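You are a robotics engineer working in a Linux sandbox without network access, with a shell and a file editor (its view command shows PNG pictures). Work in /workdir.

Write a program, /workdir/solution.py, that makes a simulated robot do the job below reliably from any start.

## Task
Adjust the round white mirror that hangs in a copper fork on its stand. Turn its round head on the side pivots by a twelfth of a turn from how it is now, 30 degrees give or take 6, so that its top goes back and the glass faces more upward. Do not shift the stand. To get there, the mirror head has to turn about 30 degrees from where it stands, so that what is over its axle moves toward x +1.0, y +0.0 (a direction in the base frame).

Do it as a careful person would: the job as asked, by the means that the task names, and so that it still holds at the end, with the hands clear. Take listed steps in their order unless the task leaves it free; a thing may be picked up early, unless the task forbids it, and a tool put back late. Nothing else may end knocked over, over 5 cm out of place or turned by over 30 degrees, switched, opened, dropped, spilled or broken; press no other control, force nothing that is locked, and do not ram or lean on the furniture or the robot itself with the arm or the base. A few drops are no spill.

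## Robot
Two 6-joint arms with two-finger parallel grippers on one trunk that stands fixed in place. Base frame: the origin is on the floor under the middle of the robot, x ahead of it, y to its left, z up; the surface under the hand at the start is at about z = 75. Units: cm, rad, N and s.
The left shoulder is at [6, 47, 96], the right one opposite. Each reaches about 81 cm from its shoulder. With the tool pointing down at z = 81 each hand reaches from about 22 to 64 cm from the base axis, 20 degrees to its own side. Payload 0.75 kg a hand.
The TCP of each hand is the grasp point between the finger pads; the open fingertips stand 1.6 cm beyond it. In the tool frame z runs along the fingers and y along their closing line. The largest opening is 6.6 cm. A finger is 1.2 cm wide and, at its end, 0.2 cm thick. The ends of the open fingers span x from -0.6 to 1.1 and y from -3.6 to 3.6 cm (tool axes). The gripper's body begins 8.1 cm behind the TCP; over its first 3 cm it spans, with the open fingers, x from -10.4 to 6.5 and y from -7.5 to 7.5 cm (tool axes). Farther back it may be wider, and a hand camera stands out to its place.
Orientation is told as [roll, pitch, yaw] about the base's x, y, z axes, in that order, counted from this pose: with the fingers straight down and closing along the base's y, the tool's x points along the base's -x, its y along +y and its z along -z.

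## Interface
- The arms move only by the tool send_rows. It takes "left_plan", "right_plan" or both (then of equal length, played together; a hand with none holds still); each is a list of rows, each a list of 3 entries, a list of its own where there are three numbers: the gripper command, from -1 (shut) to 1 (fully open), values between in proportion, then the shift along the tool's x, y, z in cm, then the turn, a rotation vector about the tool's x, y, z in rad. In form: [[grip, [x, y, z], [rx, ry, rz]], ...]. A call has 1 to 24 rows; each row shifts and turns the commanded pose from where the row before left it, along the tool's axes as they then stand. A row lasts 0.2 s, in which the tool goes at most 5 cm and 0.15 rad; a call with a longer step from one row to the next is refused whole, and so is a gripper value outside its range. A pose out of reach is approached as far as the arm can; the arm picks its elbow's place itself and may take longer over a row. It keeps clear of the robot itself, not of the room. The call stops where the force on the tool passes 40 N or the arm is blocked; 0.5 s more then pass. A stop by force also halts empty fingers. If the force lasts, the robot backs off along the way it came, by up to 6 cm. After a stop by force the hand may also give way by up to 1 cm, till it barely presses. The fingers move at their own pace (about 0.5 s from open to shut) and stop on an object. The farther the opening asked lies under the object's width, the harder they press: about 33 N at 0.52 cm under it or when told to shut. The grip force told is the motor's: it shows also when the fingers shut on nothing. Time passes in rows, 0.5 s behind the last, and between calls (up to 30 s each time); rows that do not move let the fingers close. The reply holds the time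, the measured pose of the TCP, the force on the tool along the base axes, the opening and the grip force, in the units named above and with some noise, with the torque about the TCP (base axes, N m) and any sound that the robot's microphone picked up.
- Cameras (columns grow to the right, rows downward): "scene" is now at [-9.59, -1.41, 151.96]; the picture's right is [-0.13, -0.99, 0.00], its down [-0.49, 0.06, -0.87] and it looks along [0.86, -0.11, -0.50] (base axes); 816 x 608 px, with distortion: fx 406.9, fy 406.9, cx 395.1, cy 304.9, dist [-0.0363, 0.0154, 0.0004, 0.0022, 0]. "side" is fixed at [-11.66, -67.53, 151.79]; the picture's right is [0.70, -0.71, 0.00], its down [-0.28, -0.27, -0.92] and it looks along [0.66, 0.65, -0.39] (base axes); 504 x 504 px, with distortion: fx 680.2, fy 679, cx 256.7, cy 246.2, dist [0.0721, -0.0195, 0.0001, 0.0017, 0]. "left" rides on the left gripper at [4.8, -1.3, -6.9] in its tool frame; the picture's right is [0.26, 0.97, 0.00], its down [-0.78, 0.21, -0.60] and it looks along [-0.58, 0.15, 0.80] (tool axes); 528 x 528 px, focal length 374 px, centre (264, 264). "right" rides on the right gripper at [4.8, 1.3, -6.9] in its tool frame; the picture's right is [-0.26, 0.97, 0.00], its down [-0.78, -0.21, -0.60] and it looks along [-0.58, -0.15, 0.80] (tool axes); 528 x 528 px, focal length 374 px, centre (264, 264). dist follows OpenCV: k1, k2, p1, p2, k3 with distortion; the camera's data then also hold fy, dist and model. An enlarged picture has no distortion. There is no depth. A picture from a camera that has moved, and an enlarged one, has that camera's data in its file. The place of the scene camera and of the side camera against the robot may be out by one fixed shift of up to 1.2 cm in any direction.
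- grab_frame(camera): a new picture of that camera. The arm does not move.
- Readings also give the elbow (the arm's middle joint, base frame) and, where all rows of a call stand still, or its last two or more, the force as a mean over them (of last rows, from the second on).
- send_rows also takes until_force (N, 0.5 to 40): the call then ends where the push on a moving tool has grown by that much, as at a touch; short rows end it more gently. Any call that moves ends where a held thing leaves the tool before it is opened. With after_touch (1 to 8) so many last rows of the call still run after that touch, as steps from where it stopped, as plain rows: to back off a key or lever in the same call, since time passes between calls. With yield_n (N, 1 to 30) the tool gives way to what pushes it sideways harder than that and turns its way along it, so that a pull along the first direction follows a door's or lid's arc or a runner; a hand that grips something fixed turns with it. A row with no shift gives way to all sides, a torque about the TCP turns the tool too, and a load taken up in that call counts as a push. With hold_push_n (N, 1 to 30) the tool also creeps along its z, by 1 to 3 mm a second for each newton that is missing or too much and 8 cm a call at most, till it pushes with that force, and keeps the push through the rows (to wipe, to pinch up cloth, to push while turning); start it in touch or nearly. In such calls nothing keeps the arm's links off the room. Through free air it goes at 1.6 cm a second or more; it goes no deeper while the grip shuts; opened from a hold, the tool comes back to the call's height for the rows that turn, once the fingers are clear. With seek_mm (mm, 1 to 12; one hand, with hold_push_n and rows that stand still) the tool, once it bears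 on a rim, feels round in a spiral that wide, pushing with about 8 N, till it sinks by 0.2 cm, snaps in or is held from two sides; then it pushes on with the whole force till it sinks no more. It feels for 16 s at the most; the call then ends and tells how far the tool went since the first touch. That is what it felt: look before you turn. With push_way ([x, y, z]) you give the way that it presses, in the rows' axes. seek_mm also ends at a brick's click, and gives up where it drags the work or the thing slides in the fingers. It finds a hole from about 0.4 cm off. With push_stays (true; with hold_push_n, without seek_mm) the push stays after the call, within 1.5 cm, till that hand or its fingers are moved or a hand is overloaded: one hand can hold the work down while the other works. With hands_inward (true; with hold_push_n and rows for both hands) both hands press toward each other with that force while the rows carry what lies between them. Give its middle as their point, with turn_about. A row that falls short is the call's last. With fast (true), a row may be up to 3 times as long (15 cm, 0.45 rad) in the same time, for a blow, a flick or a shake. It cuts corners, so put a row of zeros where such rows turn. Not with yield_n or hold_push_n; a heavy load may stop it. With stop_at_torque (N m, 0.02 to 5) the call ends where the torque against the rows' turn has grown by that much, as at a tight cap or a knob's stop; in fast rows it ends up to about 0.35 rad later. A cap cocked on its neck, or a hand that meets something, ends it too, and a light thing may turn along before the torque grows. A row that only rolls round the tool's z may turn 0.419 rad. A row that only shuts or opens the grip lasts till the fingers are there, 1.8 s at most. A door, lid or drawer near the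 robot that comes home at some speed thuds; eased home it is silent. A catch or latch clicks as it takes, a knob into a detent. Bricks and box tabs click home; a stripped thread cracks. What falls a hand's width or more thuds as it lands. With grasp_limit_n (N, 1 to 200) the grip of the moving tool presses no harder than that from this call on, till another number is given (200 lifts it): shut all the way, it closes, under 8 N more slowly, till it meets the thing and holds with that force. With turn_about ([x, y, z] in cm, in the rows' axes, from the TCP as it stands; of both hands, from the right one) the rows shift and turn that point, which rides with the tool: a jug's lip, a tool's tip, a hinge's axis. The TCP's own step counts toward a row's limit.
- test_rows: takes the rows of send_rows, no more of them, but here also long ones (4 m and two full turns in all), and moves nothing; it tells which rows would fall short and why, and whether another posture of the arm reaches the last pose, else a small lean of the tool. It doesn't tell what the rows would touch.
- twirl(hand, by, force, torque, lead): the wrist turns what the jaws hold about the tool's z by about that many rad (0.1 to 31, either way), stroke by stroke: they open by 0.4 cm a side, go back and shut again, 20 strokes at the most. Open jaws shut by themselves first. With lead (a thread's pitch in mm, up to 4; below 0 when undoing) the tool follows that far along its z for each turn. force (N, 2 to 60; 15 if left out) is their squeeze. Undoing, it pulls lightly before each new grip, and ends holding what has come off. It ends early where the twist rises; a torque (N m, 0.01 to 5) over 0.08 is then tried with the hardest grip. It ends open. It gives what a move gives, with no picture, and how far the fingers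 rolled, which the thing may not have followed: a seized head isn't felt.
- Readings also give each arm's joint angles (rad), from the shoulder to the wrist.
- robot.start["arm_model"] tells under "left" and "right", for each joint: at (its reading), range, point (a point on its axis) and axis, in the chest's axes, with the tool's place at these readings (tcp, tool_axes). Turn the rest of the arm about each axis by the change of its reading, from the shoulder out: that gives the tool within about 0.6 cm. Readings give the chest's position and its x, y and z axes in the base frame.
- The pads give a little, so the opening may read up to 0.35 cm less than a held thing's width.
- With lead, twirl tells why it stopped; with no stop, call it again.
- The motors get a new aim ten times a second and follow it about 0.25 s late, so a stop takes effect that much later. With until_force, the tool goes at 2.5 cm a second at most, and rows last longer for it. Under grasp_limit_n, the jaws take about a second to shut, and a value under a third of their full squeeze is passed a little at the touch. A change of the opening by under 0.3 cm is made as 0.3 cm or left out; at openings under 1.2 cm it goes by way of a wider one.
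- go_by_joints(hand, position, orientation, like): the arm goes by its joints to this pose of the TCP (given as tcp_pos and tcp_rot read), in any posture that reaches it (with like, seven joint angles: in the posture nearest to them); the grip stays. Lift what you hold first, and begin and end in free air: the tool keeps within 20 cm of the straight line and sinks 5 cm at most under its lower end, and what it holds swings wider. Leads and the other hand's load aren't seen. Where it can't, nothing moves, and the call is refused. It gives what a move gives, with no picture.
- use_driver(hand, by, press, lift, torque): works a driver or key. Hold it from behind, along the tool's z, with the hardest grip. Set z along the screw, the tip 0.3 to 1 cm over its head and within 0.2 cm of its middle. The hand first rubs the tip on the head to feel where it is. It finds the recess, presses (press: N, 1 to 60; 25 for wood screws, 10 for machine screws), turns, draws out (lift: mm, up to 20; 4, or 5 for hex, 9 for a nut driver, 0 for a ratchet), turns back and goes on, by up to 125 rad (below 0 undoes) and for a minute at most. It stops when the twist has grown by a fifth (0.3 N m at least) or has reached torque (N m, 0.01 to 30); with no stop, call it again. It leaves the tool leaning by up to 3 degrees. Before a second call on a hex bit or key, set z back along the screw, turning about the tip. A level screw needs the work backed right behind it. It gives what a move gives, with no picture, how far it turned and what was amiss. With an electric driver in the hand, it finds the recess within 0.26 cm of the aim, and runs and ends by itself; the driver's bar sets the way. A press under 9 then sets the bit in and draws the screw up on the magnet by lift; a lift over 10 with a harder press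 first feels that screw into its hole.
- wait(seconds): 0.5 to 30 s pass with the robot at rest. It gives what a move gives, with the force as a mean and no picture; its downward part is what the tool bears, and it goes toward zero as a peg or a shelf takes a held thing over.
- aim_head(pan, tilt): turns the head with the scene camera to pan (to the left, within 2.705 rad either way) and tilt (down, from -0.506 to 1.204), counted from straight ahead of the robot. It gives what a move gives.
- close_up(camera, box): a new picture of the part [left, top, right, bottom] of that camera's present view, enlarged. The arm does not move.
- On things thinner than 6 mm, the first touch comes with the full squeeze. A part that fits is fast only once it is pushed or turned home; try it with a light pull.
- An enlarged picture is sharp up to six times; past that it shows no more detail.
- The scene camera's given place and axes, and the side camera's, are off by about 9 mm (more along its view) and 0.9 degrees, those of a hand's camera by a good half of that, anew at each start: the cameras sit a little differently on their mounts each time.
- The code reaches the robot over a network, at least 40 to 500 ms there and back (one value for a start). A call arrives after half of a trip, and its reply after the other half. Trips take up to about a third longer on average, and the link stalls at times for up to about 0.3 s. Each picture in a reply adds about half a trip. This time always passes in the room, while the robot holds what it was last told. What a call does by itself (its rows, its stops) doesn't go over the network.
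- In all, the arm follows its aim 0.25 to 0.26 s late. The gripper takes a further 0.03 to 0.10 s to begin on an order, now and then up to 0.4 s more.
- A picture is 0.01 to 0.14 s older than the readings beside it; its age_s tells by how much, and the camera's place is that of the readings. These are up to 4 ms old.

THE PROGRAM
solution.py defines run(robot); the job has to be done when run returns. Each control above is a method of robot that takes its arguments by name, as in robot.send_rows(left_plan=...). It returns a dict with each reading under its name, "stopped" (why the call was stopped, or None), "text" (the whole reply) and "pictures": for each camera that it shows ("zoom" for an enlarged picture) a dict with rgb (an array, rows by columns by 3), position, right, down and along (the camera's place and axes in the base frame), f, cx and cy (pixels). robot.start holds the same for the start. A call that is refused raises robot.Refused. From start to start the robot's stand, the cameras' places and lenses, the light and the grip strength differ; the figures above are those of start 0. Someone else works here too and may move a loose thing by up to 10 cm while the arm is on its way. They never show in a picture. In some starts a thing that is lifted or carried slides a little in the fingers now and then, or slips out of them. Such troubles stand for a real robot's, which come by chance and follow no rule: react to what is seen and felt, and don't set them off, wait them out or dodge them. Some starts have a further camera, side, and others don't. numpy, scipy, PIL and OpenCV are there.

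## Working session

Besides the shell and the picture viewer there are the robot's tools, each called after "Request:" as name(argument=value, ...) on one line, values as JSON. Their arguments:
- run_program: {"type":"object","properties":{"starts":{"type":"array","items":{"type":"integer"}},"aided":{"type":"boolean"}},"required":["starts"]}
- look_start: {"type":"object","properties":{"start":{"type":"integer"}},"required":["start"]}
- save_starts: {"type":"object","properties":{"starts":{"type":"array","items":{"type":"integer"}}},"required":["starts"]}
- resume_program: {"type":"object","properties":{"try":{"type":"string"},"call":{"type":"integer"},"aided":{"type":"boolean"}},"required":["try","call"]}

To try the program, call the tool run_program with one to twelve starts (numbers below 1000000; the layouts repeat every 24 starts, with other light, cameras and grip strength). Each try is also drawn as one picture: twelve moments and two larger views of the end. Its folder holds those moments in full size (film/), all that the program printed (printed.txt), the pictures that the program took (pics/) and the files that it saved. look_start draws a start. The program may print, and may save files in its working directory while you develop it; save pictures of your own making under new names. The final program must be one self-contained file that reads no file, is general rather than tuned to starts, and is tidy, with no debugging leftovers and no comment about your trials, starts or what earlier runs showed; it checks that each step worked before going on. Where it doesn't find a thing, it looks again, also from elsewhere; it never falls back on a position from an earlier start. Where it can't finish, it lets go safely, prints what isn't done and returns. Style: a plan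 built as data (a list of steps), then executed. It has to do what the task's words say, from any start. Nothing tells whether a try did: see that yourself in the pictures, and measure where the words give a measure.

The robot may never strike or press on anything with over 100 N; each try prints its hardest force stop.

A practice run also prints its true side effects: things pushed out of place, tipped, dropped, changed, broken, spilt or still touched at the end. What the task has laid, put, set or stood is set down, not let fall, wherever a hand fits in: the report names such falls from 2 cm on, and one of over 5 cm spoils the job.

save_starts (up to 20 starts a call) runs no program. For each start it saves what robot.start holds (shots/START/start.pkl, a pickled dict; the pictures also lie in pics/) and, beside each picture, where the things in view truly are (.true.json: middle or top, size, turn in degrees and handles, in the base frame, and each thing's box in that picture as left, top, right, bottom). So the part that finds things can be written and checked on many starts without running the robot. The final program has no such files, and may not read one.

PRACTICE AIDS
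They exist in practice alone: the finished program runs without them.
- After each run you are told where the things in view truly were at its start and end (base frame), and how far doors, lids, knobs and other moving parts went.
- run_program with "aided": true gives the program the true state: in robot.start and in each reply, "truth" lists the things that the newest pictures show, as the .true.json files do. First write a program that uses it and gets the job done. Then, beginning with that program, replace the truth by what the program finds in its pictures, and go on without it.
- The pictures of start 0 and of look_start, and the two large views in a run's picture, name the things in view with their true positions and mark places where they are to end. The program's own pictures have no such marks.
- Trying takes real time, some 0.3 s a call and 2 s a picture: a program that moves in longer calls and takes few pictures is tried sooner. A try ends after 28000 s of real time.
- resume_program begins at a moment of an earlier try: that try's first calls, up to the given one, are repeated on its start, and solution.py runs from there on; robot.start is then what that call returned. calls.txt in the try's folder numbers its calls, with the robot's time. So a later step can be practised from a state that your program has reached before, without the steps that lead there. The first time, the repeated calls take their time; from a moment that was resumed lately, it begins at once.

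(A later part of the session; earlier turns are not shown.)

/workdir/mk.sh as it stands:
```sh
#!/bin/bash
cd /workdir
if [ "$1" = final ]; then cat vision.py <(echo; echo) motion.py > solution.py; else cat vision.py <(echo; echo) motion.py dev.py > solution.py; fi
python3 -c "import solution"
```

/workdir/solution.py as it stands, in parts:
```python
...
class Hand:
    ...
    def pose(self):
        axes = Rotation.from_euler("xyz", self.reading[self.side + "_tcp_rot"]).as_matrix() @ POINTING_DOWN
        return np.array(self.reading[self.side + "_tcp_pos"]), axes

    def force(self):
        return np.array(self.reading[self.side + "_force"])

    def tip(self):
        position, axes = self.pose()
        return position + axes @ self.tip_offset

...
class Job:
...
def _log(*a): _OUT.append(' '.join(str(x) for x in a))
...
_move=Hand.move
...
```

Request:
run_program(starts=[23451,800019,10,11,28,23], aided=true)

```text
start 23451: the program ran to its end; ended at 127 s after 77 calls; force stops 1, the hardest at 40 N; side effects: none; picture: runs/026_start23451/film.png
truly, at the start (base frame, cm): mirror head middle [51.2, -5.0, 96.0], turned to 0.0 degrees (shut 0.0, open 50.0); lid middle [55.0, 68.5, 87.7], turned -78.0 degrees
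truly, at the end (base frame, cm): mirror head middle [51.3, -4.9, 96.0], turned to 30.1 degrees (shut 0.0, open 50.0); lid middle [55.0, 68.5, 87.7], turned -78.0 degrees
truly, parts that move: mirror head turns from 0 (shut) to 50 (open) degrees: 0 at the start, 0 to 30.1 on the way, 30.1 at the end; powder compact lid turns from 0 (shut) to 125 (open) degrees: 110 at the start, 110 to 110 on the way, 110 at the end; mirror light button slides from 0 (shut) to 2 (open) mm: -0 at the start, -0 to -0 on the way, -0 at the end; locking flap turns from 0 (shut) to 100 (open) degrees: -0 at the start, -0 to -0 on the way, -0 at the end
Could not hold the foot down: stopped in row 1 (left hand): the force on the tool passed its limit at 40 N (the readings are from after the stop); the commanded pose is now the measured one.
Done: the head has turned back by 30.5 degrees, and the stand is 0.1 cm from where it was.

start 800019: the program ran to its end; ended at 140 s after 79 calls; force stops 1, the hardest at 40 N; side effects: none; picture: runs/026_start800019/film.png
truly, at the start (base frame, cm): mirror head middle [51.2, -5.0, 96.0], turned to 0.0 degrees (shut 0.0, open 50.0); lid middle [55.0, 68.5, 87.7], turned -78.0 degrees
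truly, at the end (base frame, cm): mirror head middle [51.2, -4.9, 96.0], turned to 29.9 degrees (shut 0.0, open 50.0); lid middle [55.0, 68.5, 87.7], turned -78.0 degrees
truly, parts that move: mirror head turns from 0 (shut) to 50 (open) degrees: 0 at the start, 0 to 29.9 on the way, 29.9 at the end; powder compact lid turns from 0 (shut) to 125 (open) degrees: 110 at the start, 110 to 110 on the way, 110 at the end; mirror light button slides from 0 (shut) to 2 (open) mm: -0 at the start, -0 to -0 on the way, -0 at the end; locking flap turns from 0 (shut) to 100 (open) degrees: -0 at the start, -0 to -0 on the way, -0 at the end
Could not hold the foot down: stopped in row 1 (left hand): the force on the tool passed its limit at 40 N (the readings are from after the stop); the commanded pose is now the measured one.
Done: the head has turned back by 30.2 degrees, and the stand is 0.1 cm from where it was.

start 10: the program ran to its end; ended at 86 s after 56 calls; force stops 0; side effects: none; picture: runs/026_start10/film.png
truly, at the start (base frame, cm): mirror head middle [46.2, -5.0, 96.0], turned to 0.0 degrees (shut 0.0, open 50.0); lid middle [50.0, 68.5, 87.7], turned -78.0 degrees; lid middle [55.5, 46.5, 79.8], turned -70.0 degrees; rinsing dish middle [47.5, 58.0, 77.3], turned -90.0 degrees
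truly, at the end (base frame, cm): mirror head middle [46.3, -5.1, 96.0], turned to 30.2 degrees (shut 0.0, open 50.0); lid middle [50.0, 68.5, 87.7], turned -78.0 degrees; lid middle [55.5, 46.5, 79.8], turned -70.0 degrees; rinsing dish middle [47.5, 58.0, 77.3], turned -90.0 degrees
truly, parts that move: mirror head turns from 0 (shut) to 50 (open) degrees: 0 at the start, 0 to 30.2 on the way, 30.2 at the end; powder compact lid turns from 0 (shut) to 125 (open) degrees: 110 at the start, 110 to 110 on the way, 110 at the end; mirror light button slides from 0 (shut) to 2 (open) mm: -0 at the start, -0 to -0 on the way, -0 at the end; locking flap turns from 0 (shut) to 100 (open) degrees: -0 at the start, -0 to -0 on the way, -0 at the end
Done: the head has turned back by 30.9 degrees, and the stand is 0.2 cm from where it was.

start 11: the program ran to its end; ended at 132 s after 78 calls; force stops 1, the hardest at 40 N; side effects: none; picture: runs/026_start11/film.png
truly, at the start (base frame, cm): mirror head middle [46.2, -10.0, 96.0], turned to 0.0 degrees (shut 0.0, open 50.0); lid middle [50.0, 63.5, 87.7], turned -78.0 degrees; rinsing dish middle [47.5, 53.0, 77.3], turned -90.0 degrees; micellar water bottle middle [50.0, 63.5, 81.6], turned -78.0 degrees; lid middle [55.5, 41.5, 79.8], turned -70.0 degrees
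truly, at the end (base frame, cm): mirror head middle [46.1, -9.9, 96.0], turned to 30.8 degrees (shut 0.0, open 50.0); lid middle [50.0, 63.5, 87.7], turned -78.0 degrees; rinsing dish middle [47.5, 53.0, 77.3], turned -90.0 degrees; micellar water bottle middle [50.0, 63.5, 81.6], turned -78.0 degrees; lid middle [55.5, 41.5, 79.8], turned -70.0 degrees
truly, parts that move: mirror head turns from 0 (shut) to 50 (open) degrees: 0 at the start, 0 to 30.8 on the way, 30.8 at the end; powder compact lid turns from 0 (shut) to 125 (open) degrees: 110 at the start, 110 to 110 on the way, 110 at the end; mirror light button slides from 0 (shut) to 2 (open) mm: -0 at the start, -0 to -0 on the way, -0 at the end; locking flap turns from 0 (shut) to 100 (open) degrees: -0 at the start, -0 to -0 on the way, -0 at the end
Could not hold the foot down: stopped in row 1 (left hand): the force on the tool passed its limit at 40 N (the readings are from after the stop); the commanded pose is now the measured one.
Done: the head has turned back by 31.2 degrees, and the stand is 0.2 cm from where it was.

start 28: the program ran to its end; ended at 142 s after 80 calls; force stops 1, the hardest at 40 N; side effects: none; picture: runs/026_start28/film.png
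truly, at the start (base frame, cm): mirror head middle [46.2, -10.0, 96.0], turned to 0.0 degrees (shut 0.0, open 50.0); lid middle [50.0, 63.5, 87.7], turned -78.0 degrees; rinsing dish middle [47.5, 53.0, 77.3], turned -90.0 degrees; micellar water bottle middle [50.0, 63.5, 81.6], turned -78.0 degrees; lid middle [55.5, 41.5, 79.8], turned -70.0 degrees
truly, at the end (base frame, cm): mirror head middle [46.2, -10.0, 96.0], turned to 30.1 degrees (shut 0.0, open 50.0); lid middle [50.0, 63.5, 87.7], turned -78.0 degrees; rinsing dish middle [47.5, 53.0, 77.3], turned -90.0 degrees; micellar water bottle middle [50.0, 63.5, 81.6], turned -78.0 degrees; lid middle [55.5, 41.5, 79.8], turned -70.0 degrees
truly, parts that move: mirror head turns from 0 (shut) to 50 (open) degrees: 0 at the start, 0 to 30.1 on the way, 30.1 at the end; powder compact lid turns from 0 (shut) to 125 (open) degrees: 110 at the start, 110 to 110 on the way, 110 at the end; mirror light button slides from 0 (shut) to 2 (open) mm: -0 at the start, -0 to -0 on the way, -0 at the end; locking flap turns from 0 (shut) to 100 (open) degrees: -0 at the start, -0 to -0 on the way, -0 at the end
Could not hold the foot down: stopped in row 2 (left hand): the force on the tool passed its limit at 40 N (the readings are from after the stop); the commanded pose is now the measured one.
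Done: the head has turned back by 30.5 degrees, and the stand is 0.1 cm from where it was.

start 23: the program ran to its end; ended at 88 s after 59 calls; force stops 0; side effects: none; picture: runs/026_start23/film.png
truly, at the start (base frame, cm): mirror head middle [46.2, -5.0, 96.0], turned to 0.0 degrees (shut 0.0, open 50.0); lid middle [50.0, 68.5, 87.7], turned -78.0 degrees; lid middle [55.5, 46.5, 79.8], turned -70.0 degrees; rinsing dish middle [47.5, 58.0, 77.3], turned -90.0 degrees
truly, at the end (base frame, cm): mirror head middle [46.4, -5.1, 96.0], turned to 30.3 degrees (shut 0.0, open 50.0); lid middle [50.0, 68.5, 87.7], turned -78.0 degrees; lid middle [55.5, 46.5, 79.8], turned -70.0 degrees; rinsing dish middle [47.5, 58.0, 77.3], turned -90.0 degrees
truly, parts that move: mirror head turns from 0 (shut) to 50 (open) degrees: 0 at the start, 0 to 30.3 on the way, 30.3 at the end; powder compact lid turns from 0 (shut) to 125 (open) degrees: 110 at the start, 110 to 110 on the way, 110 at the end; mirror light button slides from 0 (shut) to 2 (open) mm: -0 at the start, -0 to -0 on the way, -0 at the end; locking flap turns from 0 (shut) to 100 (open) degrees: -0 at the start, -0 to -0 on the way, -0 at the end
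Done: the head has turned back by 30.8 degrees, and the stand is 0.1 cm from where it was.
```

```bash
cd /workdir && cat > exp_rel.py <<'E'


# fault injection: the holder's command goes to its measured pose, untold
import copy
_N = [0]
def _release(job):
    _N[0] += 1
    tmp = copy.copy(job.holder); tmp.partner = copy.copy(job.pusher)
    _move(tmp, job.holder.tip(), job.holder.pose()[1], 5)
    _log('   RELEASED', tmp.force())
_watch = Job.watch
def _w(self):
    _watch(self)
    early = self.robot.start['head pan, tilt'][0] > 0 if 0 else self.mirror.origin[0] > 48.7
    if not _N[0] and self.holder.unloaded and (early or self.mirror.angle > 0.15):
        _release(self)
Job.watch = _w
E
./mk.sh && cat exp_rel.py >> solution.py
```

```text
(no output)
```

Request:
run_program(starts=[23451,0,23,11], aided=true)

```text
start 23451: the program ran to its end; ended at 151 s after 92 calls; force stops 0; side effects: none; picture: runs/027_start23451/film.png
truly, at the start (base frame, cm): mirror head middle [51.2, -5.0, 96.0], turned to 0.0 degrees (shut 0.0, open 50.0); lid middle [55.0, 68.5, 87.7], turned -78.0 degrees
truly, at the end (base frame, cm): mirror head middle [51.3, -5.1, 96.0], turned to 31.8 degrees (shut 0.0, open 50.0); lid middle [55.0, 68.5, 87.7], turned -78.0 degrees
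truly, parts that move: mirror head turns from 0 (shut) to 50 (open) degrees: 0 at the start, 0 to 31.8 on the way, 31.8 at the end; powder compact lid turns from 0 (shut) to 125 (open) degrees: 110 at the start, 110 to 110 on the way, 110 at the end; mirror light button slides from 0 (shut) to 2 (open) mm: -0 at the start, -0 to -0 on the way, -0 at the end; locking flap turns from 0 (shut) to 100 (open) degrees: -0 at the start, -0 to -0 on the way, -0 at the end
Could not push the head back: the left hand has let go of the foot.
Done: the head has turned back by 32.3 degrees, and the stand is 0.1 cm from where it was.

start 0: the program ran to its end; ended at 154 s after 92 calls; force stops 0; side effects: none; picture: runs/027_start0/film.png
truly, at the start (base frame, cm): mirror head middle [51.2, -5.0, 96.0], turned to 0.0 degrees (shut 0.0, open 50.0); lid middle [55.0, 68.5, 87.7], turned -78.0 degrees
truly, at the end (base frame, cm): mirror head middle [51.4, -5.2, 96.0], turned to 28.0 degrees (shut 0.0, open 50.0); lid middle [55.0, 68.5, 87.7], turned -78.0 degrees
truly, parts that move: mirror head turns from 0 (shut) to 50 (open) degrees: 0 at the start, 0 to 28 on the way, 28 at the end; powder compact lid turns from 0 (shut) to 125 (open) degrees: 110 at the start, 110 to 110 on the way, 110 at the end; mirror light button slides from 0 (shut) to 2 (open) mm: -0 at the start, -0 to -0 on the way, -0 at the end; locking flap turns from 0 (shut) to 100 (open) degrees: -0 at the start, -0 to -0 on the way, -0 at the end
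Could not push the head back: the left hand has let go of the foot.
Done: the head has turned back by 28.5 degrees, and the stand is 0.2 cm from where it was.

start 23: the program ran to its end; ended at 159 s after 105 calls; force stops 0; side effects: none; picture: runs/027_start23/film.png
truly, at the start (base frame, cm): mirror head middle [46.2, -5.0, 96.0], turned to 0.0 degrees (shut 0.0, open 50.0); lid middle [50.0, 68.5, 87.7], turned -78.0 degrees; lid middle [55.5, 46.5, 79.8], turned -70.0 degrees; rinsing dish middle [47.5, 58.0, 77.3], turned -90.0 degrees
truly, at the end (base frame, cm): mirror head middle [47.0, -5.3, 96.0], turned to 30.8 degrees (shut 0.0, open 50.0); lid middle [50.0, 68.5, 87.7], turned -78.0 degrees; lid middle [55.5, 46.5, 79.8], turned -70.0 degrees; rinsing dish middle [47.5, 58.0, 77.3], turned -90.0 degrees
truly, parts that move: mirror head turns from 0 (shut) to 50 (open) degrees: 0 at the start, 0 to 30.8 on the way, 30.8 at the end; powder compact lid turns from 0 (shut) to 125 (open) degrees: 110 at the start, 110 to 110 on the way, 110 at the end; mirror light button slides from 0 (shut) to 2 (open) mm: -0 at the start, -0 to -0 on the way, -0 at the end; locking flap turns from 0 (shut) to 100 (open) degrees: -0 at the start, -0 to -0 on the way, -0 at the end
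Could not push the head back: the stand gives way.
Done: the head has turned back by 31.1 degrees, and the stand is 0.8 cm from where it was.

start 11: the program ran to its end; ended at 150 s after 87 calls; force stops 0; side effects: none; picture: runs/027_start11/film.png
truly, at the start (base frame, cm): mirror head middle [46.2, -10.0, 96.0], turned to 0.0 degrees (shut 0.0, open 50.0); lid middle [50.0, 63.5, 87.7], turned -78.0 degrees; rinsing dish middle [47.5, 53.0, 77.3], turned -90.0 degrees; micellar water bottle middle [50.0, 63.5, 81.6], turned -78.0 degrees; lid middle [55.5, 41.5, 79.8], turned -70.0 degrees
truly, at the end (base frame, cm): mirror head middle [46.3, -10.0, 96.0], turned to 29.2 degrees (shut 0.0, open 50.0); lid middle [50.0, 63.5, 87.7], turned -78.0 degrees; rinsing dish middle [47.5, 53.0, 77.3], turned -90.0 degrees; micellar water bottle middle [50.0, 63.5, 81.6], turned -78.0 degrees; lid middle [55.5, 41.5, 79.8], turned -70.0 degrees
truly, parts that move: mirror head turns from 0 (shut) to 50 (open) degrees: 0 at the start, 0 to 29.2 on the way, 29.2 at the end; powder compact lid turns from 0 (shut) to 125 (open) degrees: 110 at the start, 110 to 110 on the way, 110 at the end; mirror light button slides from 0 (shut) to 2 (open) mm: -0 at the start, -0 to -0 on the way, -0 at the end; locking flap turns from 0 (shut) to 100 (open) degrees: -0 at the start, -0 to -0 on the way, -0 at the end
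Could not push the head back: the left hand has let go of the foot.
Done: the head has turned back by 29.4 degrees, and the stand is 0.0 cm from where it was.
```

```bash
cd /workdir && ./mk.sh && tail -3 solution.py
```

```text
    try: _run(_Robot(robot))
    except Exception: _log(traceback.format_exc()); print(traceback.format_exc()[-300:])
    open('log.txt','w').write('\n'.join(_OUT)+'\n')
```

Request:
run_program(starts=[23451,800019,23,8,30,11,2400,2403,2406,2401,2404,2402], aided=true)

```text
start 23451: the program ran to its end; ended at 84 s after 55 calls; force stops 0; side effects: none; picture: runs/028_start23451/film.png
truly, at the start (base frame, cm): mirror head middle [51.2, -5.0, 96.0], turned to 0.0 degrees (shut 0.0, open 50.0); lid middle [55.0, 68.5, 87.7], turned -78.0 degrees
truly, at the end (base frame, cm): mirror head middle [51.3, -5.1, 96.0], turned to 30.3 degrees (shut 0.0, open 50.0); lid middle [55.0, 68.5, 87.7], turned -78.0 degrees
truly, parts that move: mirror head turns from 0 (shut) to 50 (open) degrees: 0 at the start, 0 to 30.3 on the way, 30.3 at the end; powder compact lid turns from 0 (shut) to 125 (open) degrees: 110 at the start, 110 to 110 on the way, 110 at the end; mirror light button slides from 0 (shut) to 2 (open) mm: -0 at the start, -0 to -0 on the way, -0 at the end; locking flap turns from 0 (shut) to 100 (open) degrees: -0 at the start, -0 to -0 on the way, -0 at the end
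Done: the head has turned back by 30.9 degrees, and the stand is 0.1 cm from where it was.

start 800019: the program ran to its end; ended at 91 s after 55 calls; force stops 0; side effects: none; picture: runs/028_start800019/film.png
truly, at the start (base frame, cm): mirror head middle [51.2, -5.0, 96.0], turned to 0.0 degrees (shut 0.0, open 50.0); lid middle [55.0, 68.5, 87.7], turned -78.0 degrees
truly, at the end (base frame, cm): mirror head middle [51.6, -5.2, 96.0], turned to 30.7 degrees (shut 0.0, open 50.0); lid middle [55.0, 68.5, 87.7], turned -78.0 degrees
truly, parts that move: mirror head turns from 0 (shut) to 50 (open) degrees: 0 at the start, 0 to 30.7 on the way, 30.7 at the end; powder compact lid turns from 0 (shut) to 125 (open) degrees: 110 at the start, 110 to 110 on the way, 110 at the end; mirror light button slides from 0 (shut) to 2 (open) mm: -0 at the start, -0 to -0 on the way, -0 at the end; locking flap turns from 0 (shut) to 100 (open) degrees: -0 at the start, -0 to -0 on the way, -0 at the end
Done: the head has turned back by 31.3 degrees, and the stand is 0.4 cm from where it was.

start 23: the program ran to its end; ended at 83 s after 58 calls; force stops 0; side effects: none; picture: runs/028_start23/film.png
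truly, at the start (base frame, cm): mirror head middle [46.2, -5.0, 96.0], turned to 0.0 degrees (shut 0.0, open 50.0); lid middle [50.0, 68.5, 87.7], turned -78.0 degrees; lid middle [55.5, 46.5, 79.8], turned -70.0 degrees; rinsing dish middle [47.5, 58.0, 77.3], turned -90.0 degrees
truly, at the end (base frame, cm): mirror head middle [46.5, -5.2, 96.0], turned to 30.1 degrees (shut 0.0, open 50.0); lid middle [50.0, 68.5, 87.7], turned -78.0 degrees; lid middle [55.5, 46.5, 79.8], turned -70.0 degrees; rinsing dish middle [47.5, 58.0, 77.3], turned -90.0 degrees
truly, parts that move: mirror head turns from 0 (shut) to 50 (open) degrees: 0 at the start, 0 to 30.1 on the way, 30.1 at the end; powder compact lid turns from 0 (shut) to 125 (open) degrees: 110 at the start, 110 to 110 on the way, 110 at the end; mirror light button slides from 0 (shut) to 2 (open) mm: -0 at the start, -0 to -0 on the way, -0 at the end; locking flap turns from 0 (shut) to 100 (open) degrees: -0 at the start, -0 to -0 on the way, -0 at the end
Done: the head has turned back by 30.4 degrees, and the stand is 0.2 cm from where it was.

start 8: the program ran to its end; ended at 94 s after 57 calls; force stops 0; side effects: none; picture: runs/028_start8/film.png
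truly, at the start (base frame, cm): mirror head middle [46.2, -5.0, 96.0], turned to 0.0 degrees (shut 0.0, open 50.0); lid middle [50.0, 68.5, 87.7], turned -78.0 degrees; lid middle [55.5, 46.5, 79.8], turned -70.0 degrees; rinsing dish middle [47.5, 58.0, 77.3], turned -90.0 degrees
truly, at the end (base frame, cm): mirror head middle [46.4, -5.1, 96.0], turned to 29.4 degrees (shut 0.0, open 50.0); lid middle [50.0, 68.5, 87.7], turned -78.0 degrees; lid middle [55.5, 46.5, 79.8], turned -70.0 degrees; rinsing dish middle [47.5, 58.0, 77.3], turned -90.0 degrees
truly, parts that move: mirror head turns from 0 (shut) to 50 (open) degrees: 0 at the start, 0 to 29.4 on the way, 29.4 at the end; powder compact lid turns from 0 (shut) to 125 (open) degrees: 110 at the start, 110 to 110 on the way, 110 at the end; mirror light button slides from 0 (shut) to 2 (open) mm: -0 at the start, -0 to -0 on the way, -0 at the end; locking flap turns from 0 (shut) to 100 (open) degrees: -0 at the start, -0 to -0 on the way, -0 at the end
Done: the head has turned back by 30.2 degrees, and the stand is 0.3 cm from where it was.

start 30: the program ran to its end; ended at 81 s after 58 calls; force stops 0; side effects: none; picture: runs/028_start30/film.png
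truly, at the start (base frame, cm): mirror head middle [51.2, -5.0, 96.0], turned to 0.0 degrees (shut 0.0, open 50.0); lid middle [55.0, 68.5, 87.7], turned -78.0 degrees
truly, at the end (base frame, cm): mirror head middle [51.3, -5.0, 96.0], turned to 30.0 degrees (shut 0.0, open 50.0); lid middle [55.0, 68.5, 87.7], turned -78.0 degrees
truly, parts that move: mirror head turns from 0 (shut) to 50 (open) degrees: 0 at the start, 0 to 30 on the way, 30 at the end; powder compact lid turns from 0 (shut) to 125 (open) degrees: 110 at the start, 110 to 110 on the way, 110 at the end; mirror light button slides from 0 (shut) to 2 (open) mm: -0 at the start, -0 to -0 on the way, -0 at the end; locking flap turns from 0 (shut) to 100 (open) degrees: -0 at the start, -0 to -0 on the way, -0 at the end
Done: the head has turned back by 30.4 degrees, and the stand is 0.1 cm from where it was.

start 11: the program ran to its end; ended at 87 s after 55 calls; force stops 0; side effects: none; picture: runs/028_start11/film.png
truly, at the start (base frame, cm): mirror head middle [46.2, -10.0, 96.0], turned to 0.0 degrees (shut 0.0, open 50.0); lid middle [50.0, 63.5, 87.7], turned -78.0 degrees; rinsing dish middle [47.5, 53.0, 77.3], turned -90.0 degrees; micellar water bottle middle [50.0, 63.5, 81.6], turned -78.0 degrees; lid middle [55.5, 41.5, 79.8], turned -70.0 degrees
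truly, at the end (base frame, cm): mirror head middle [46.3, -10.0, 96.0], turned to 30.0 degrees (shut 0.0, open 50.0); lid middle [50.0, 63.5, 87.7], turned -78.0 degrees; rinsing dish middle [47.5, 53.0, 77.3], turned -90.0 degrees; micellar water bottle middle [50.0, 63.5, 81.6], turned -78.0 degrees; lid middle [55.5, 41.5, 79.8], turned -70.0 degrees
truly, parts that move: mirror head turns from 0 (shut) to 50 (open) degrees: 0 at the start, 0 to 30 on the way, 30 at the end; powder compact lid turns from 0 (shut) to 125 (open) degrees: 110 at the start, 110 to 110 on the way, 110 at the end; mirror light button slides from 0 (shut) to 2 (open) mm: -0 at the start, -0 to -0 on the way, -0 at the end; locking flap turns from 0 (shut) to 100 (open) degrees: -0 at the start, -0 to -0 on the way, -0 at the end
Done: the head has turned back by 30.1 degrees, and the stand is 0.1 cm from where it was.

start 2400: the program ran to its end; ended at 74 s after 53 calls; force stops 0; side effects: none; picture: runs/028_start2400/film.png
truly, at the start (base frame, cm): mirror head middle [51.2, -5.0, 96.0], turned to 0.0 degrees (shut 0.0, open 50.0); lid middle [55.0, 68.5, 87.7], turned -78.0 degrees
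truly, at the end (base frame, cm): mirror head middle [51.3, -5.0, 96.0], turned to 30.2 degrees (shut 0.0, open 50.0); lid middle [55.0, 68.5, 87.7], turned -78.0 degrees
truly, parts that move: mirror head turns from 0 (shut) to 50 (open) degrees: 0 at the start, 0 to 30.2 on the way, 30.2 at the end; powder compact lid turns from 0 (shut) to 125 (open) degrees: 110 at the start, 110 to 110 on the way, 110 at the end; mirror light button slides from 0 (shut) to 2 (open) mm: -0 at the start, -0 to -0 on the way, -0 at the end; locking flap turns from 0 (shut) to 100 (open) degrees: -0 at the start, -0 to -0 on the way, -0 at the end
Done: the head has turned back by 30.6 degrees, and the stand is 0.0 cm from where it was.

start 2403: the program ran to its end; ended at 84 s after 54 calls; force stops 0; side effects: none; picture: runs/028_start2403/film.png
truly, at the start (base frame, cm): mirror head middle [51.2, -5.0, 96.0], turned to 0.0 degrees (shut 0.0, open 50.0); lid middle [55.0, 68.5, 87.7], turned -78.0 degrees
truly, at the end (base frame, cm): mirror head middle [51.4, -5.1, 96.0], turned to 30.0 degrees (shut 0.0, open 50.0); lid middle [55.0, 68.5, 87.7], turned -78.0 degrees
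truly, parts that move: mirror head turns from 0 (shut) to 50 (open) degrees: 0 at the start, 0 to 30 on the way, 30 at the end; powder compact lid turns from 0 (shut) to 125 (open) degrees: 110 at the start, 110 to 110 on the way, 110 at the end; mirror light button slides from 0 (shut) to 2 (open) mm: -0 at the start, -0 to -0 on the way, -0 at the end; locking flap turns from 0 (shut) to 100 (open) degrees: -0 at the start, -0 to -0 on the way, -0 at the end
Done: the head has turned back by 30.5 degrees, and the stand is 0.2 cm from where it was.

start 2406: the program ran to its end; ended at 95 s after 56 calls; force stops 0; side effects: none; picture: runs/028_start2406/film.png
truly, at the start (base frame, cm): mirror head middle [51.2, -5.0, 96.0], turned to 0.0 degrees (shut 0.0, open 50.0); lid middle [55.0, 68.5, 87.7], turned -78.0 degrees
truly, at the end (base frame, cm): mirror head middle [51.3, -5.0, 96.0], turned to 31.6 degrees (shut 0.0, open 50.0); lid middle [55.0, 68.5, 87.7], turned -78.0 degrees
truly, parts that move: mirror head turns from 0 (shut) to 50 (open) degrees: 0 at the start, 0 to 31.6 on the way, 31.6 at the end; powder compact lid turns from 0 (shut) to 125 (open) degrees: 110 at the start, 110 to 110 on the way, 110 at the end; mirror light button slides from 0 (shut) to 2 (open) mm: -0 at the start, -0 to -0 on the way, -0 at the end; locking flap turns from 0 (shut) to 100 (open) degrees: -0 at the start, -0 to -0 on the way, -0 at the end
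Done: the head has turned back by 32.2 degrees, and the stand is 0.1 cm from where it was.

start 2401: the program ran to its end; ended at 84 s after 55 calls; force stops 0; side effects: none; picture: runs/028_start2401/film.png
truly, at the start (base frame, cm): mirror head middle [46.2, -10.0, 96.0], turned to 0.0 degrees (shut 0.0, open 50.0); lid middle [50.0, 63.5, 87.7], turned -78.0 degrees; rinsing dish middle [47.5, 53.0, 77.3], turned -90.0 degrees; micellar water bottle middle [50.0, 63.5, 81.6], turned -78.0 degrees; lid middle [55.5, 41.5, 79.8], turned -70.0 degrees
truly, at the end (base frame, cm): mirror head middle [46.4, -10.1, 96.0], turned to 30.7 degrees (shut 0.0, open 50.0); lid middle [50.0, 63.5, 87.7], turned -78.0 degrees; rinsing dish middle [47.5, 53.0, 77.3], turned -90.0 degrees; micellar water bottle middle [50.0, 63.5, 81.6], turned -78.0 degrees; lid middle [55.5, 41.5, 79.8], turned -70.0 degrees
truly, parts that move: mirror head turns from 0 (shut) to 50 (open) degrees: 0 at the start, 0 to 30.7 on the way, 30.7 at the end; powder compact lid turns from 0 (shut) to 125 (open) degrees: 110 at the start, 110 to 110 on the way, 110 at the end; mirror light button slides from 0 (shut) to 2 (open) mm: -0 at the start, -0 to -0 on the way, -0 at the end; locking flap turns from 0 (shut) to 100 (open) degrees: -0 at the start, -0 to -0 on the way, -0 at the end
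Done: the head has turned back by 31.2 degrees, and the stand is 0.2 cm from where it was.

start 2404: the program ran to its end; ended at 100 s after 57 calls; force stops 0; side effects: none; picture: runs/028_start2404/film.png
truly, at the start (base frame, cm): mirror head middle [46.2, -10.0, 96.0], turned to 0.0 degrees (shut 0.0, open 50.0); lid middle [50.0, 63.5, 87.7], turned -78.0 degrees; rinsing dish middle [47.5, 53.0, 77.3], turned -90.0 degrees; micellar water bottle middle [50.0, 63.5, 81.6], turned -78.0 degrees; lid middle [55.5, 41.5, 79.8], turned -70.0 degrees
truly, at the end (base frame, cm): mirror head middle [46.4, -10.1, 96.0], turned to 30.4 degrees (shut 0.0, open 50.0); lid middle [50.0, 63.5, 87.7], turned -78.0 degrees; rinsing dish middle [47.5, 53.0, 77.3], turned -90.0 degrees; micellar water bottle middle [50.0, 63.5, 81.6], turned -78.0 degrees; lid middle [55.5, 41.5, 79.8], turned -70.0 degrees
truly, parts that move: mirror head turns from 0 (shut) to 50 (open) degrees: 0 at the start, 0 to 30.4 on the way, 30.4 at the end; powder compact lid turns from 0 (shut) to 125 (open) degrees: 110 at the start, 110 to 110 on the way, 110 at the end; mirror light button slides from 0 (shut) to 2 (open) mm: -0 at the start, -0 to -0 on the way, -0 at the end; locking flap turns from 0 (shut) to 100 (open) degrees: -0 at the start, -0 to -0 on the way, -0 at the end
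Done: the head has turned back by 30.9 degrees, and the stand is 0.2 cm from where it was.

start 2402: the program ran to its end; ended at 107 s after 72 calls; force stops 0; side effects: none; picture: runs/028_start2402/film.png
truly, at the start (base frame, cm): mirror head middle [46.2, -5.0, 96.0], turned to 0.0 degrees (shut 0.0, open 50.0); lid middle [50.0, 68.5, 87.7], turned -78.0 degrees; lid middle [55.5, 46.5, 79.8], turned -70.0 degrees; rinsing dish middle [47.5, 58.0, 77.3], turned -90.0 degrees
truly, at the end (base frame, cm): mirror head middle [45.5, -4.9, 96.0], turned to 30.7 degrees (shut 0.0, open 50.0); lid middle [50.0, 68.5, 87.7], turned -78.0 degrees; lid middle [55.5, 46.5, 79.8], turned -70.0 degrees; rinsing dish middle [47.5, 58.0, 77.3], turned -90.0 degrees
truly, parts that move: mirror head turns from 0 (shut) to 50 (open) degrees: 0 at the start, 0 to 30.7 on the way, 30.7 at the end; powder compact lid turns from 0 (shut) to 125 (open) degrees: 110 at the start, 110 to 110 on the way, 110 at the end; mirror light button slides from 0 (shut) to 2 (open) mm: -0 at the start, -0 to -0 on the way, -0 at the end; sanitiser start button slides from 0 (shut) to 2 (open) mm: -0 at the start, -0 to -0 on the way, -0 at the end; sanitiser lid turns from 0 (shut) to 105 (open) degrees: -0 at the start, -0 to -0 on the way, -0 at the end; locking flap turns from 0 (shut) to 100 (open) degrees: -0 at the start, -0 to -0 on the way, -0 at the end
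Could not hold the foot down: the fingertip does not rest on the foot.
Done: the head has turned back by 31.3 degrees, and the stand is 0.7 cm from where it was.
```

```bash
cd /workdir && python3 t12.py 28 28; head -42 runs/028_start2402/log.txt | cut -c1-190; ls runs/028_start2402/pics | grep png | head -20
```

```text
028_start11      free 21 held lat 20 Fz [30. 31. 32.] then 33.0..34 |F| 37.9 push 16.0 |Fr| 22 dx 0.1
028_start23      free 17 held lat 11 Fz [28. 30. 32.] then 30.0..32 |F| 33.2 push 20.2 |Fr| 29 dx 0.1
028_start23451   free 18 held lat 12 Fz [21. 27. 32.] then 31.0..32 |F| 34.2 push 16.3 |Fr| 30 dx 0.1
028_start2400    free 16 held lat 3 Fz [24. 27. 31.] then 30.0..31 |F| 31.1 push 10.2 |Fr| 25 dx 0.0
028_start2401    free 18 held lat 10 Fz [23. 28. 32.] then 30.0..32 |F| 32.2 push 14.0 |Fr| 25 dx 0.0
028_start2403    free 18 held lat 14 Fz [28. 30. 31.] then 31.0..32 |F| 33.2 push 10.7 |Fr| 25 dx 0.1
028_start2404    free 19 held lat 19 Fz [29. 31. 33.] then 31.0..34 |F| 36.2 push 14.6 |Fr| 23 dx 0.1
028_start2406    free 19 held lat 14 Fz [27. 29. 31.] then 30.0..32 |F| 32.2 push 13.8 |Fr| 27 dx 0.1
028_start30      free 20 held lat 11 Fz [28. 30. 31.] then 31.0..32 |F| 32.8 push 19.7 |Fr| 30 dx 0.1
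028_start8       free 16 held lat 14 Fz [24. 30. 32.] then 28.0..31 |F| 33.1 push 17.7 |Fr| 27 dx 0.1
028_start800019  free 17 held lat 19 Fz [24. 29. 31.] then 29.5..31 |F| 36.2 push 14.3 |Fr| 29 dx 0.1
  ZOOM 291 0.68 ang -0.7 [43.93 -5.49 93.77] rot [ 0.2  1.5 -0.2] | TRUE 0.0 [46.2, -5.0, 96.0]
l approa survey 8.2 tip [-5.28 17.99  6.59] lead [ 0.1  -0.66  0.26] [-1. -0. -1.] F [-7. 10. -1.] TRUE 0.0 [46.2, -5.0, 96.0] yaw 0.0 tilt 0 
  LOOK left 91 0.45 ang 0.3 tip [-6.05 18.55  5.9 ] skew [-1.5 -6.5 -1.4] off [-0.45 -0.97 -0.1 ]
l approa reach_f 11.7 tip [-10.33   4.62 -12.43] lead [-0.23 -0.46  0.48] [-1. -0. -0.] F [-4. 14.  5.] TRUE 0.0 [46.2, -5.0, 96.0] yaw 0.0 tilt 0 
  LOOK left 66 0.50 ang 0.3 tip [ -9.8    7.42 -13.46] skew [-0.9 -7.2 -1.8] off [-0.45 -0.97 -0.1 ]
  ZOOM 268 0.70 ang -0.9 [43.98 -5.49 93.74] rot [ 0.2  1.6 -0.2] | TRUE 0.0 [46.2, -5.0, 96.0] yaw 0.0 tilt 0
l approa reach_f 14.7 tip [ -6.58   3.31 -17.26] lead [-0.06 -0.57  0.49] [-1.  0. -0.] F [-7. 16.  5.] TRUE 0.0 [46.2, -5.0, 96.0] yaw 0.0 tilt 0 
  ZOOM 266 0.71 ang -0.9 [44.02 -5.51 93.7 ] rot [ 0.2  1.6 -0.1] | TRUE 0.0 [46.2, -5.0, 96.0] yaw 0.0 tilt 0
l shift settle 16.5 tip [ -5.91   2.35 -18.35] lead [-0.16 -0.42  0.05] [-1.  0. -0.] F [-7. 19.  9.] TRUE 0.0 [46.3, -5.1, 96.0] yaw 1.0 tilt 0 
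l shift hold_fo 18.4 tip [ -5.74   2.01 -18.42] lead [-0.56  0.18 -1.41] [0. 1. 0.] F [-6. 11. 17.] TRUE 0.0 [46.6, -5.3, 96.0] yaw 2.0 tilt 0 
l bear _b 20.4 tip [ -5.7    1.89 -18.41] lead [-1.01  0.99 -3.13] [2. 3. 1.] F [-6. 10. 22.] TRUE 0.0 [46.6, -5.3, 96.0] yaw 2.0 tilt 0 
l bear _b 21.8 tip [ -5.64   1.83 -18.41] lead [-0.62  0.24 -1.41] [0. 2. 0.] F [-8. 17. 18.] TRUE 0.0 [46.7, -5.4, 96.0] yaw 2.0 tilt 0 
l shift leave_f 23.6 tip [ -8.52   3.66 -17.85] lead [-0.24 -0.65  2.4 ] [-2. -0. -0.] F [  5. -16. -11.] TRUE 0.0 [45.3, -4.8, 96.0] yaw -2.0 tilt 0 
l shift leave_f 24.4 tip [ -8.68   3.7  -17.65] lead [-7.61  2.15 14.04] [-2. -0. -0.] F [  6. -16. -10.] TRUE 0.0 [45.3, -4.8, 96.0] yaw -2.0 tilt 0 
l go_hom leave_f 29.8 tip [-5.98 51.38  6.84] lead [-7.19  2.91 12.24] [-1. -1.  1.] F [-5.  0. -8.] TRUE 0.0 [45.3, -4.8, 96.0] yaw -2.0 tilt 0 
  ZOOM 286 0.67 ang -0.8 [43.08 -5.28 93.74] rot [ 0.1  1.6 -2.3] | TRUE 0.0 [45.3, -4.8, 96.0] yaw -2.0 tilt 0
  ZOOM 285 0.67 ang -0.8 [43.09 -5.28 93.73] rot [ 0.1  1.6 -2.3] | TRUE 0.0 [45.3, -4.8, 96.0] yaw -2.0 tilt 0
l approa survey 37.4 tip [-5.31 18.55  7.  ] lead [-0.53 -0.59 -0.76] [-0.  1. -1.] F [-7. 11. -2.] TRUE 0.0 [45.3, -4.8, 96.0] yaw -2.0 tilt 0 
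  LOOK left 153 0.60 ang 0.3 tip [-6.33 20.05  4.65] skew [ 3.3 -6.6 -5.5] off [-0.45 -0.97 -0.1 ]
l approa reach_f 40.4 tip [ -9.55   4.67 -11.16] lead [-1.06 -0.47 -0.77] [ 0.  1. -0.] F [-4. 14.  4.] TRUE 0.0 [45.3, -4.8, 96.0] yaw -2.0 tilt 0 
  LOOK left 115 0.66 ang 0.4 tip [ -8.93   5.07 -11.2 ] skew [ 2.5 -5.9 -5.9] off [-0.45 -0.97 -0.1 ]
  ZOOM 261 0.70 ang -0.9 [43.11 -5.28 93.73] rot [ 0.1  1.6 -2.3] | TRUE 0.0 [45.3, -4.8, 96.0] yaw -2.0 tilt 0
l approa reach_f 43.3 tip [ -5.64   3.1  -16.07] lead [-1.04 -0.32 -0.67] [-1.  1. -1.] F [-7. 15.  6.] TRUE 0.0 [45.3, -4.8, 96.0] yaw -2.0 tilt 0 
  ZOOM 263 0.72 ang -1.0 [43.14 -5.29 93.7 ] rot [ 0.1  1.7 -2.3] | TRUE 0.0 [45.3, -4.8, 96.0] yaw -2.0 tilt 0
l shift settle 45.4 tip [ -5.63   2.72 -18.65] lead [-1.43 -0.52 -0.8 ] [-1.  1. -1.] F [-6. 12.  6.] TRUE 0.0 [45.3, -4.8, 96.0] yaw -2.0 tilt 0 
l shift hold_fo 47.0 tip [ -6.01   2.49 -19.63] lead [-1.52 -0.41 -1.06] [-0.  1. -1.] F [-6. 16.  9.] TRUE 0.0 [45.3, -4.8, 96.0] yaw -2.0 tilt 0 
l bear _b 49.0 tip [ -5.98   2.39 -19.66] lead [-1.97  0.4  -2.69] [ 1.  3. -1.] F [-3.  7. 14.] TRUE 0.0 [45.3, -4.8, 96.0] yaw -2.0 tilt 0 
l bear _b 51.0 tip [ -5.98   2.37 -19.67] lead [-2.39  1.14 -4.36] [ 3.  4. -1.] F [-4. 10. 24.] TRUE 0.0 [45.3, -4.8, 96.0] yaw -2.0 tilt 0 
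l bear _b 52.4 tip [ -5.97   2.37 -19.67] lead [-2.61  1.49 -5.18] [ 3.  4. -0.] F [-4.  8. 29.] TRUE 0.0 [45.3, -4.8, 96.0] yaw -2.0 tilt 0 
l bear _b 53.4 tip [ -5.97   2.36 -19.67] lead [-2.68  1.63 -5.48] [ 4.  4. -0.] F [-5.  8. 31.] TRUE 0.0 [45.3, -4.8, 96.0] yaw -2.0 tilt 0 
  ZOOM 267 0.70 ang -1.0 [43.15 -5.33 93.72] rot [ 0.1  1.6 -2.2] | TRUE 0.0 [45.3, -4.8, 96.0] yaw -2.0 tilt 0
r approa survey 57.5 tip [-18.99  -0.22  10.36] lead [0.14 0.61 0.55] [1. 0. 0.] F [ -3. -12.  -3.] Fl [-5.  8. 31.] TRUE 0.0 [45.3, -4.8, 96.0] yaw -2.0 tilt 0 
  LOOK right 207 0.70 ang -0.8 tip [-21.92  -0.5    8.66] skew [-2.9 -3.   2.2] off [-0.1   0.26 -0.4 ]
r approa reach_r 60.5 tip [-6.4  -0.33  9.18] lead [0.32 0.32 0.32] [ 1. -0. -0.] F [-10. -12.  -6.] Fl [-5.  8. 31.] TRUE 0.0 [45.4, -4.8, 96.0] yaw -2.0 tilt 0 
  LOOK right 165 0.66 ang -0.7 tip [-5.73 -0.6   9.16] skew [-3.2 -2.7  2.6] off [-0.1   0.26 -0.4 ]
r shift settle 62.7 tip [-3.13  0.17  7.34] lead [0.35 0.15 0.54] [ 1. -0. -0.] F [-11. -11.  -2.] Fl [-5.  8. 30.] TRUE 0.0 [45.4, -4.8, 96.0] yaw -2.0 tilt 0 
r shift settle 63.9 tip [-1.78  0.07  7.7 ] lead [0.33 0.08 0.42] [ 1. -0. -0.] F [-12. -11.  -6.] Fl [-4.  8. 30.] TRUE 0.0 [45.4, -4.8, 96.0] yaw -2.0 tilt 0 
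r bear _b 65.3 tip [-1.04 -0.18  7.9 ] lead [ 0.22 -0.01  0.12] [ 1.  0. -0.] F [-2. -3.  4.] Fl [-4.  8. 30.] TRUE 0.0 [45.4, -4.8, 96.0] yaw -2.0 tilt 0 
  force 4.4 r 7.97
  ZOOM 214 0.70 ang -0.9 [43.18 -5.32 93.71] rot [ 0.1  1.6 -2.2] | TRUE 0.0 [45.4, -4.8, 96.0] yaw -2.0 tilt 0
r bear _b 67.2 tip [-1.02 -0.    7.33] lead [ 0.85 -0.21  0.48] [ 1. -1. -1.] F [-17. -12.  -5.] Fl [-4.  8. 29.] TRUE 0.0 [45.4, -4.9, 96.0] yaw -2.0 tilt 0 
  force 4.0 r 7.40
000_left.png
000_right.png
000_scene.png
000_side.png
002_scene.png
003_zoom.png
006_left.png
008_left.png
009_zoom.png
012_zoom.png
022_zoom.png
023_zoom.png
026_left.png
028_left.png
029_zoom.png
032_zoom.png
040_zoom.png
043_right.png
045_right.png
050_zoom.png
```

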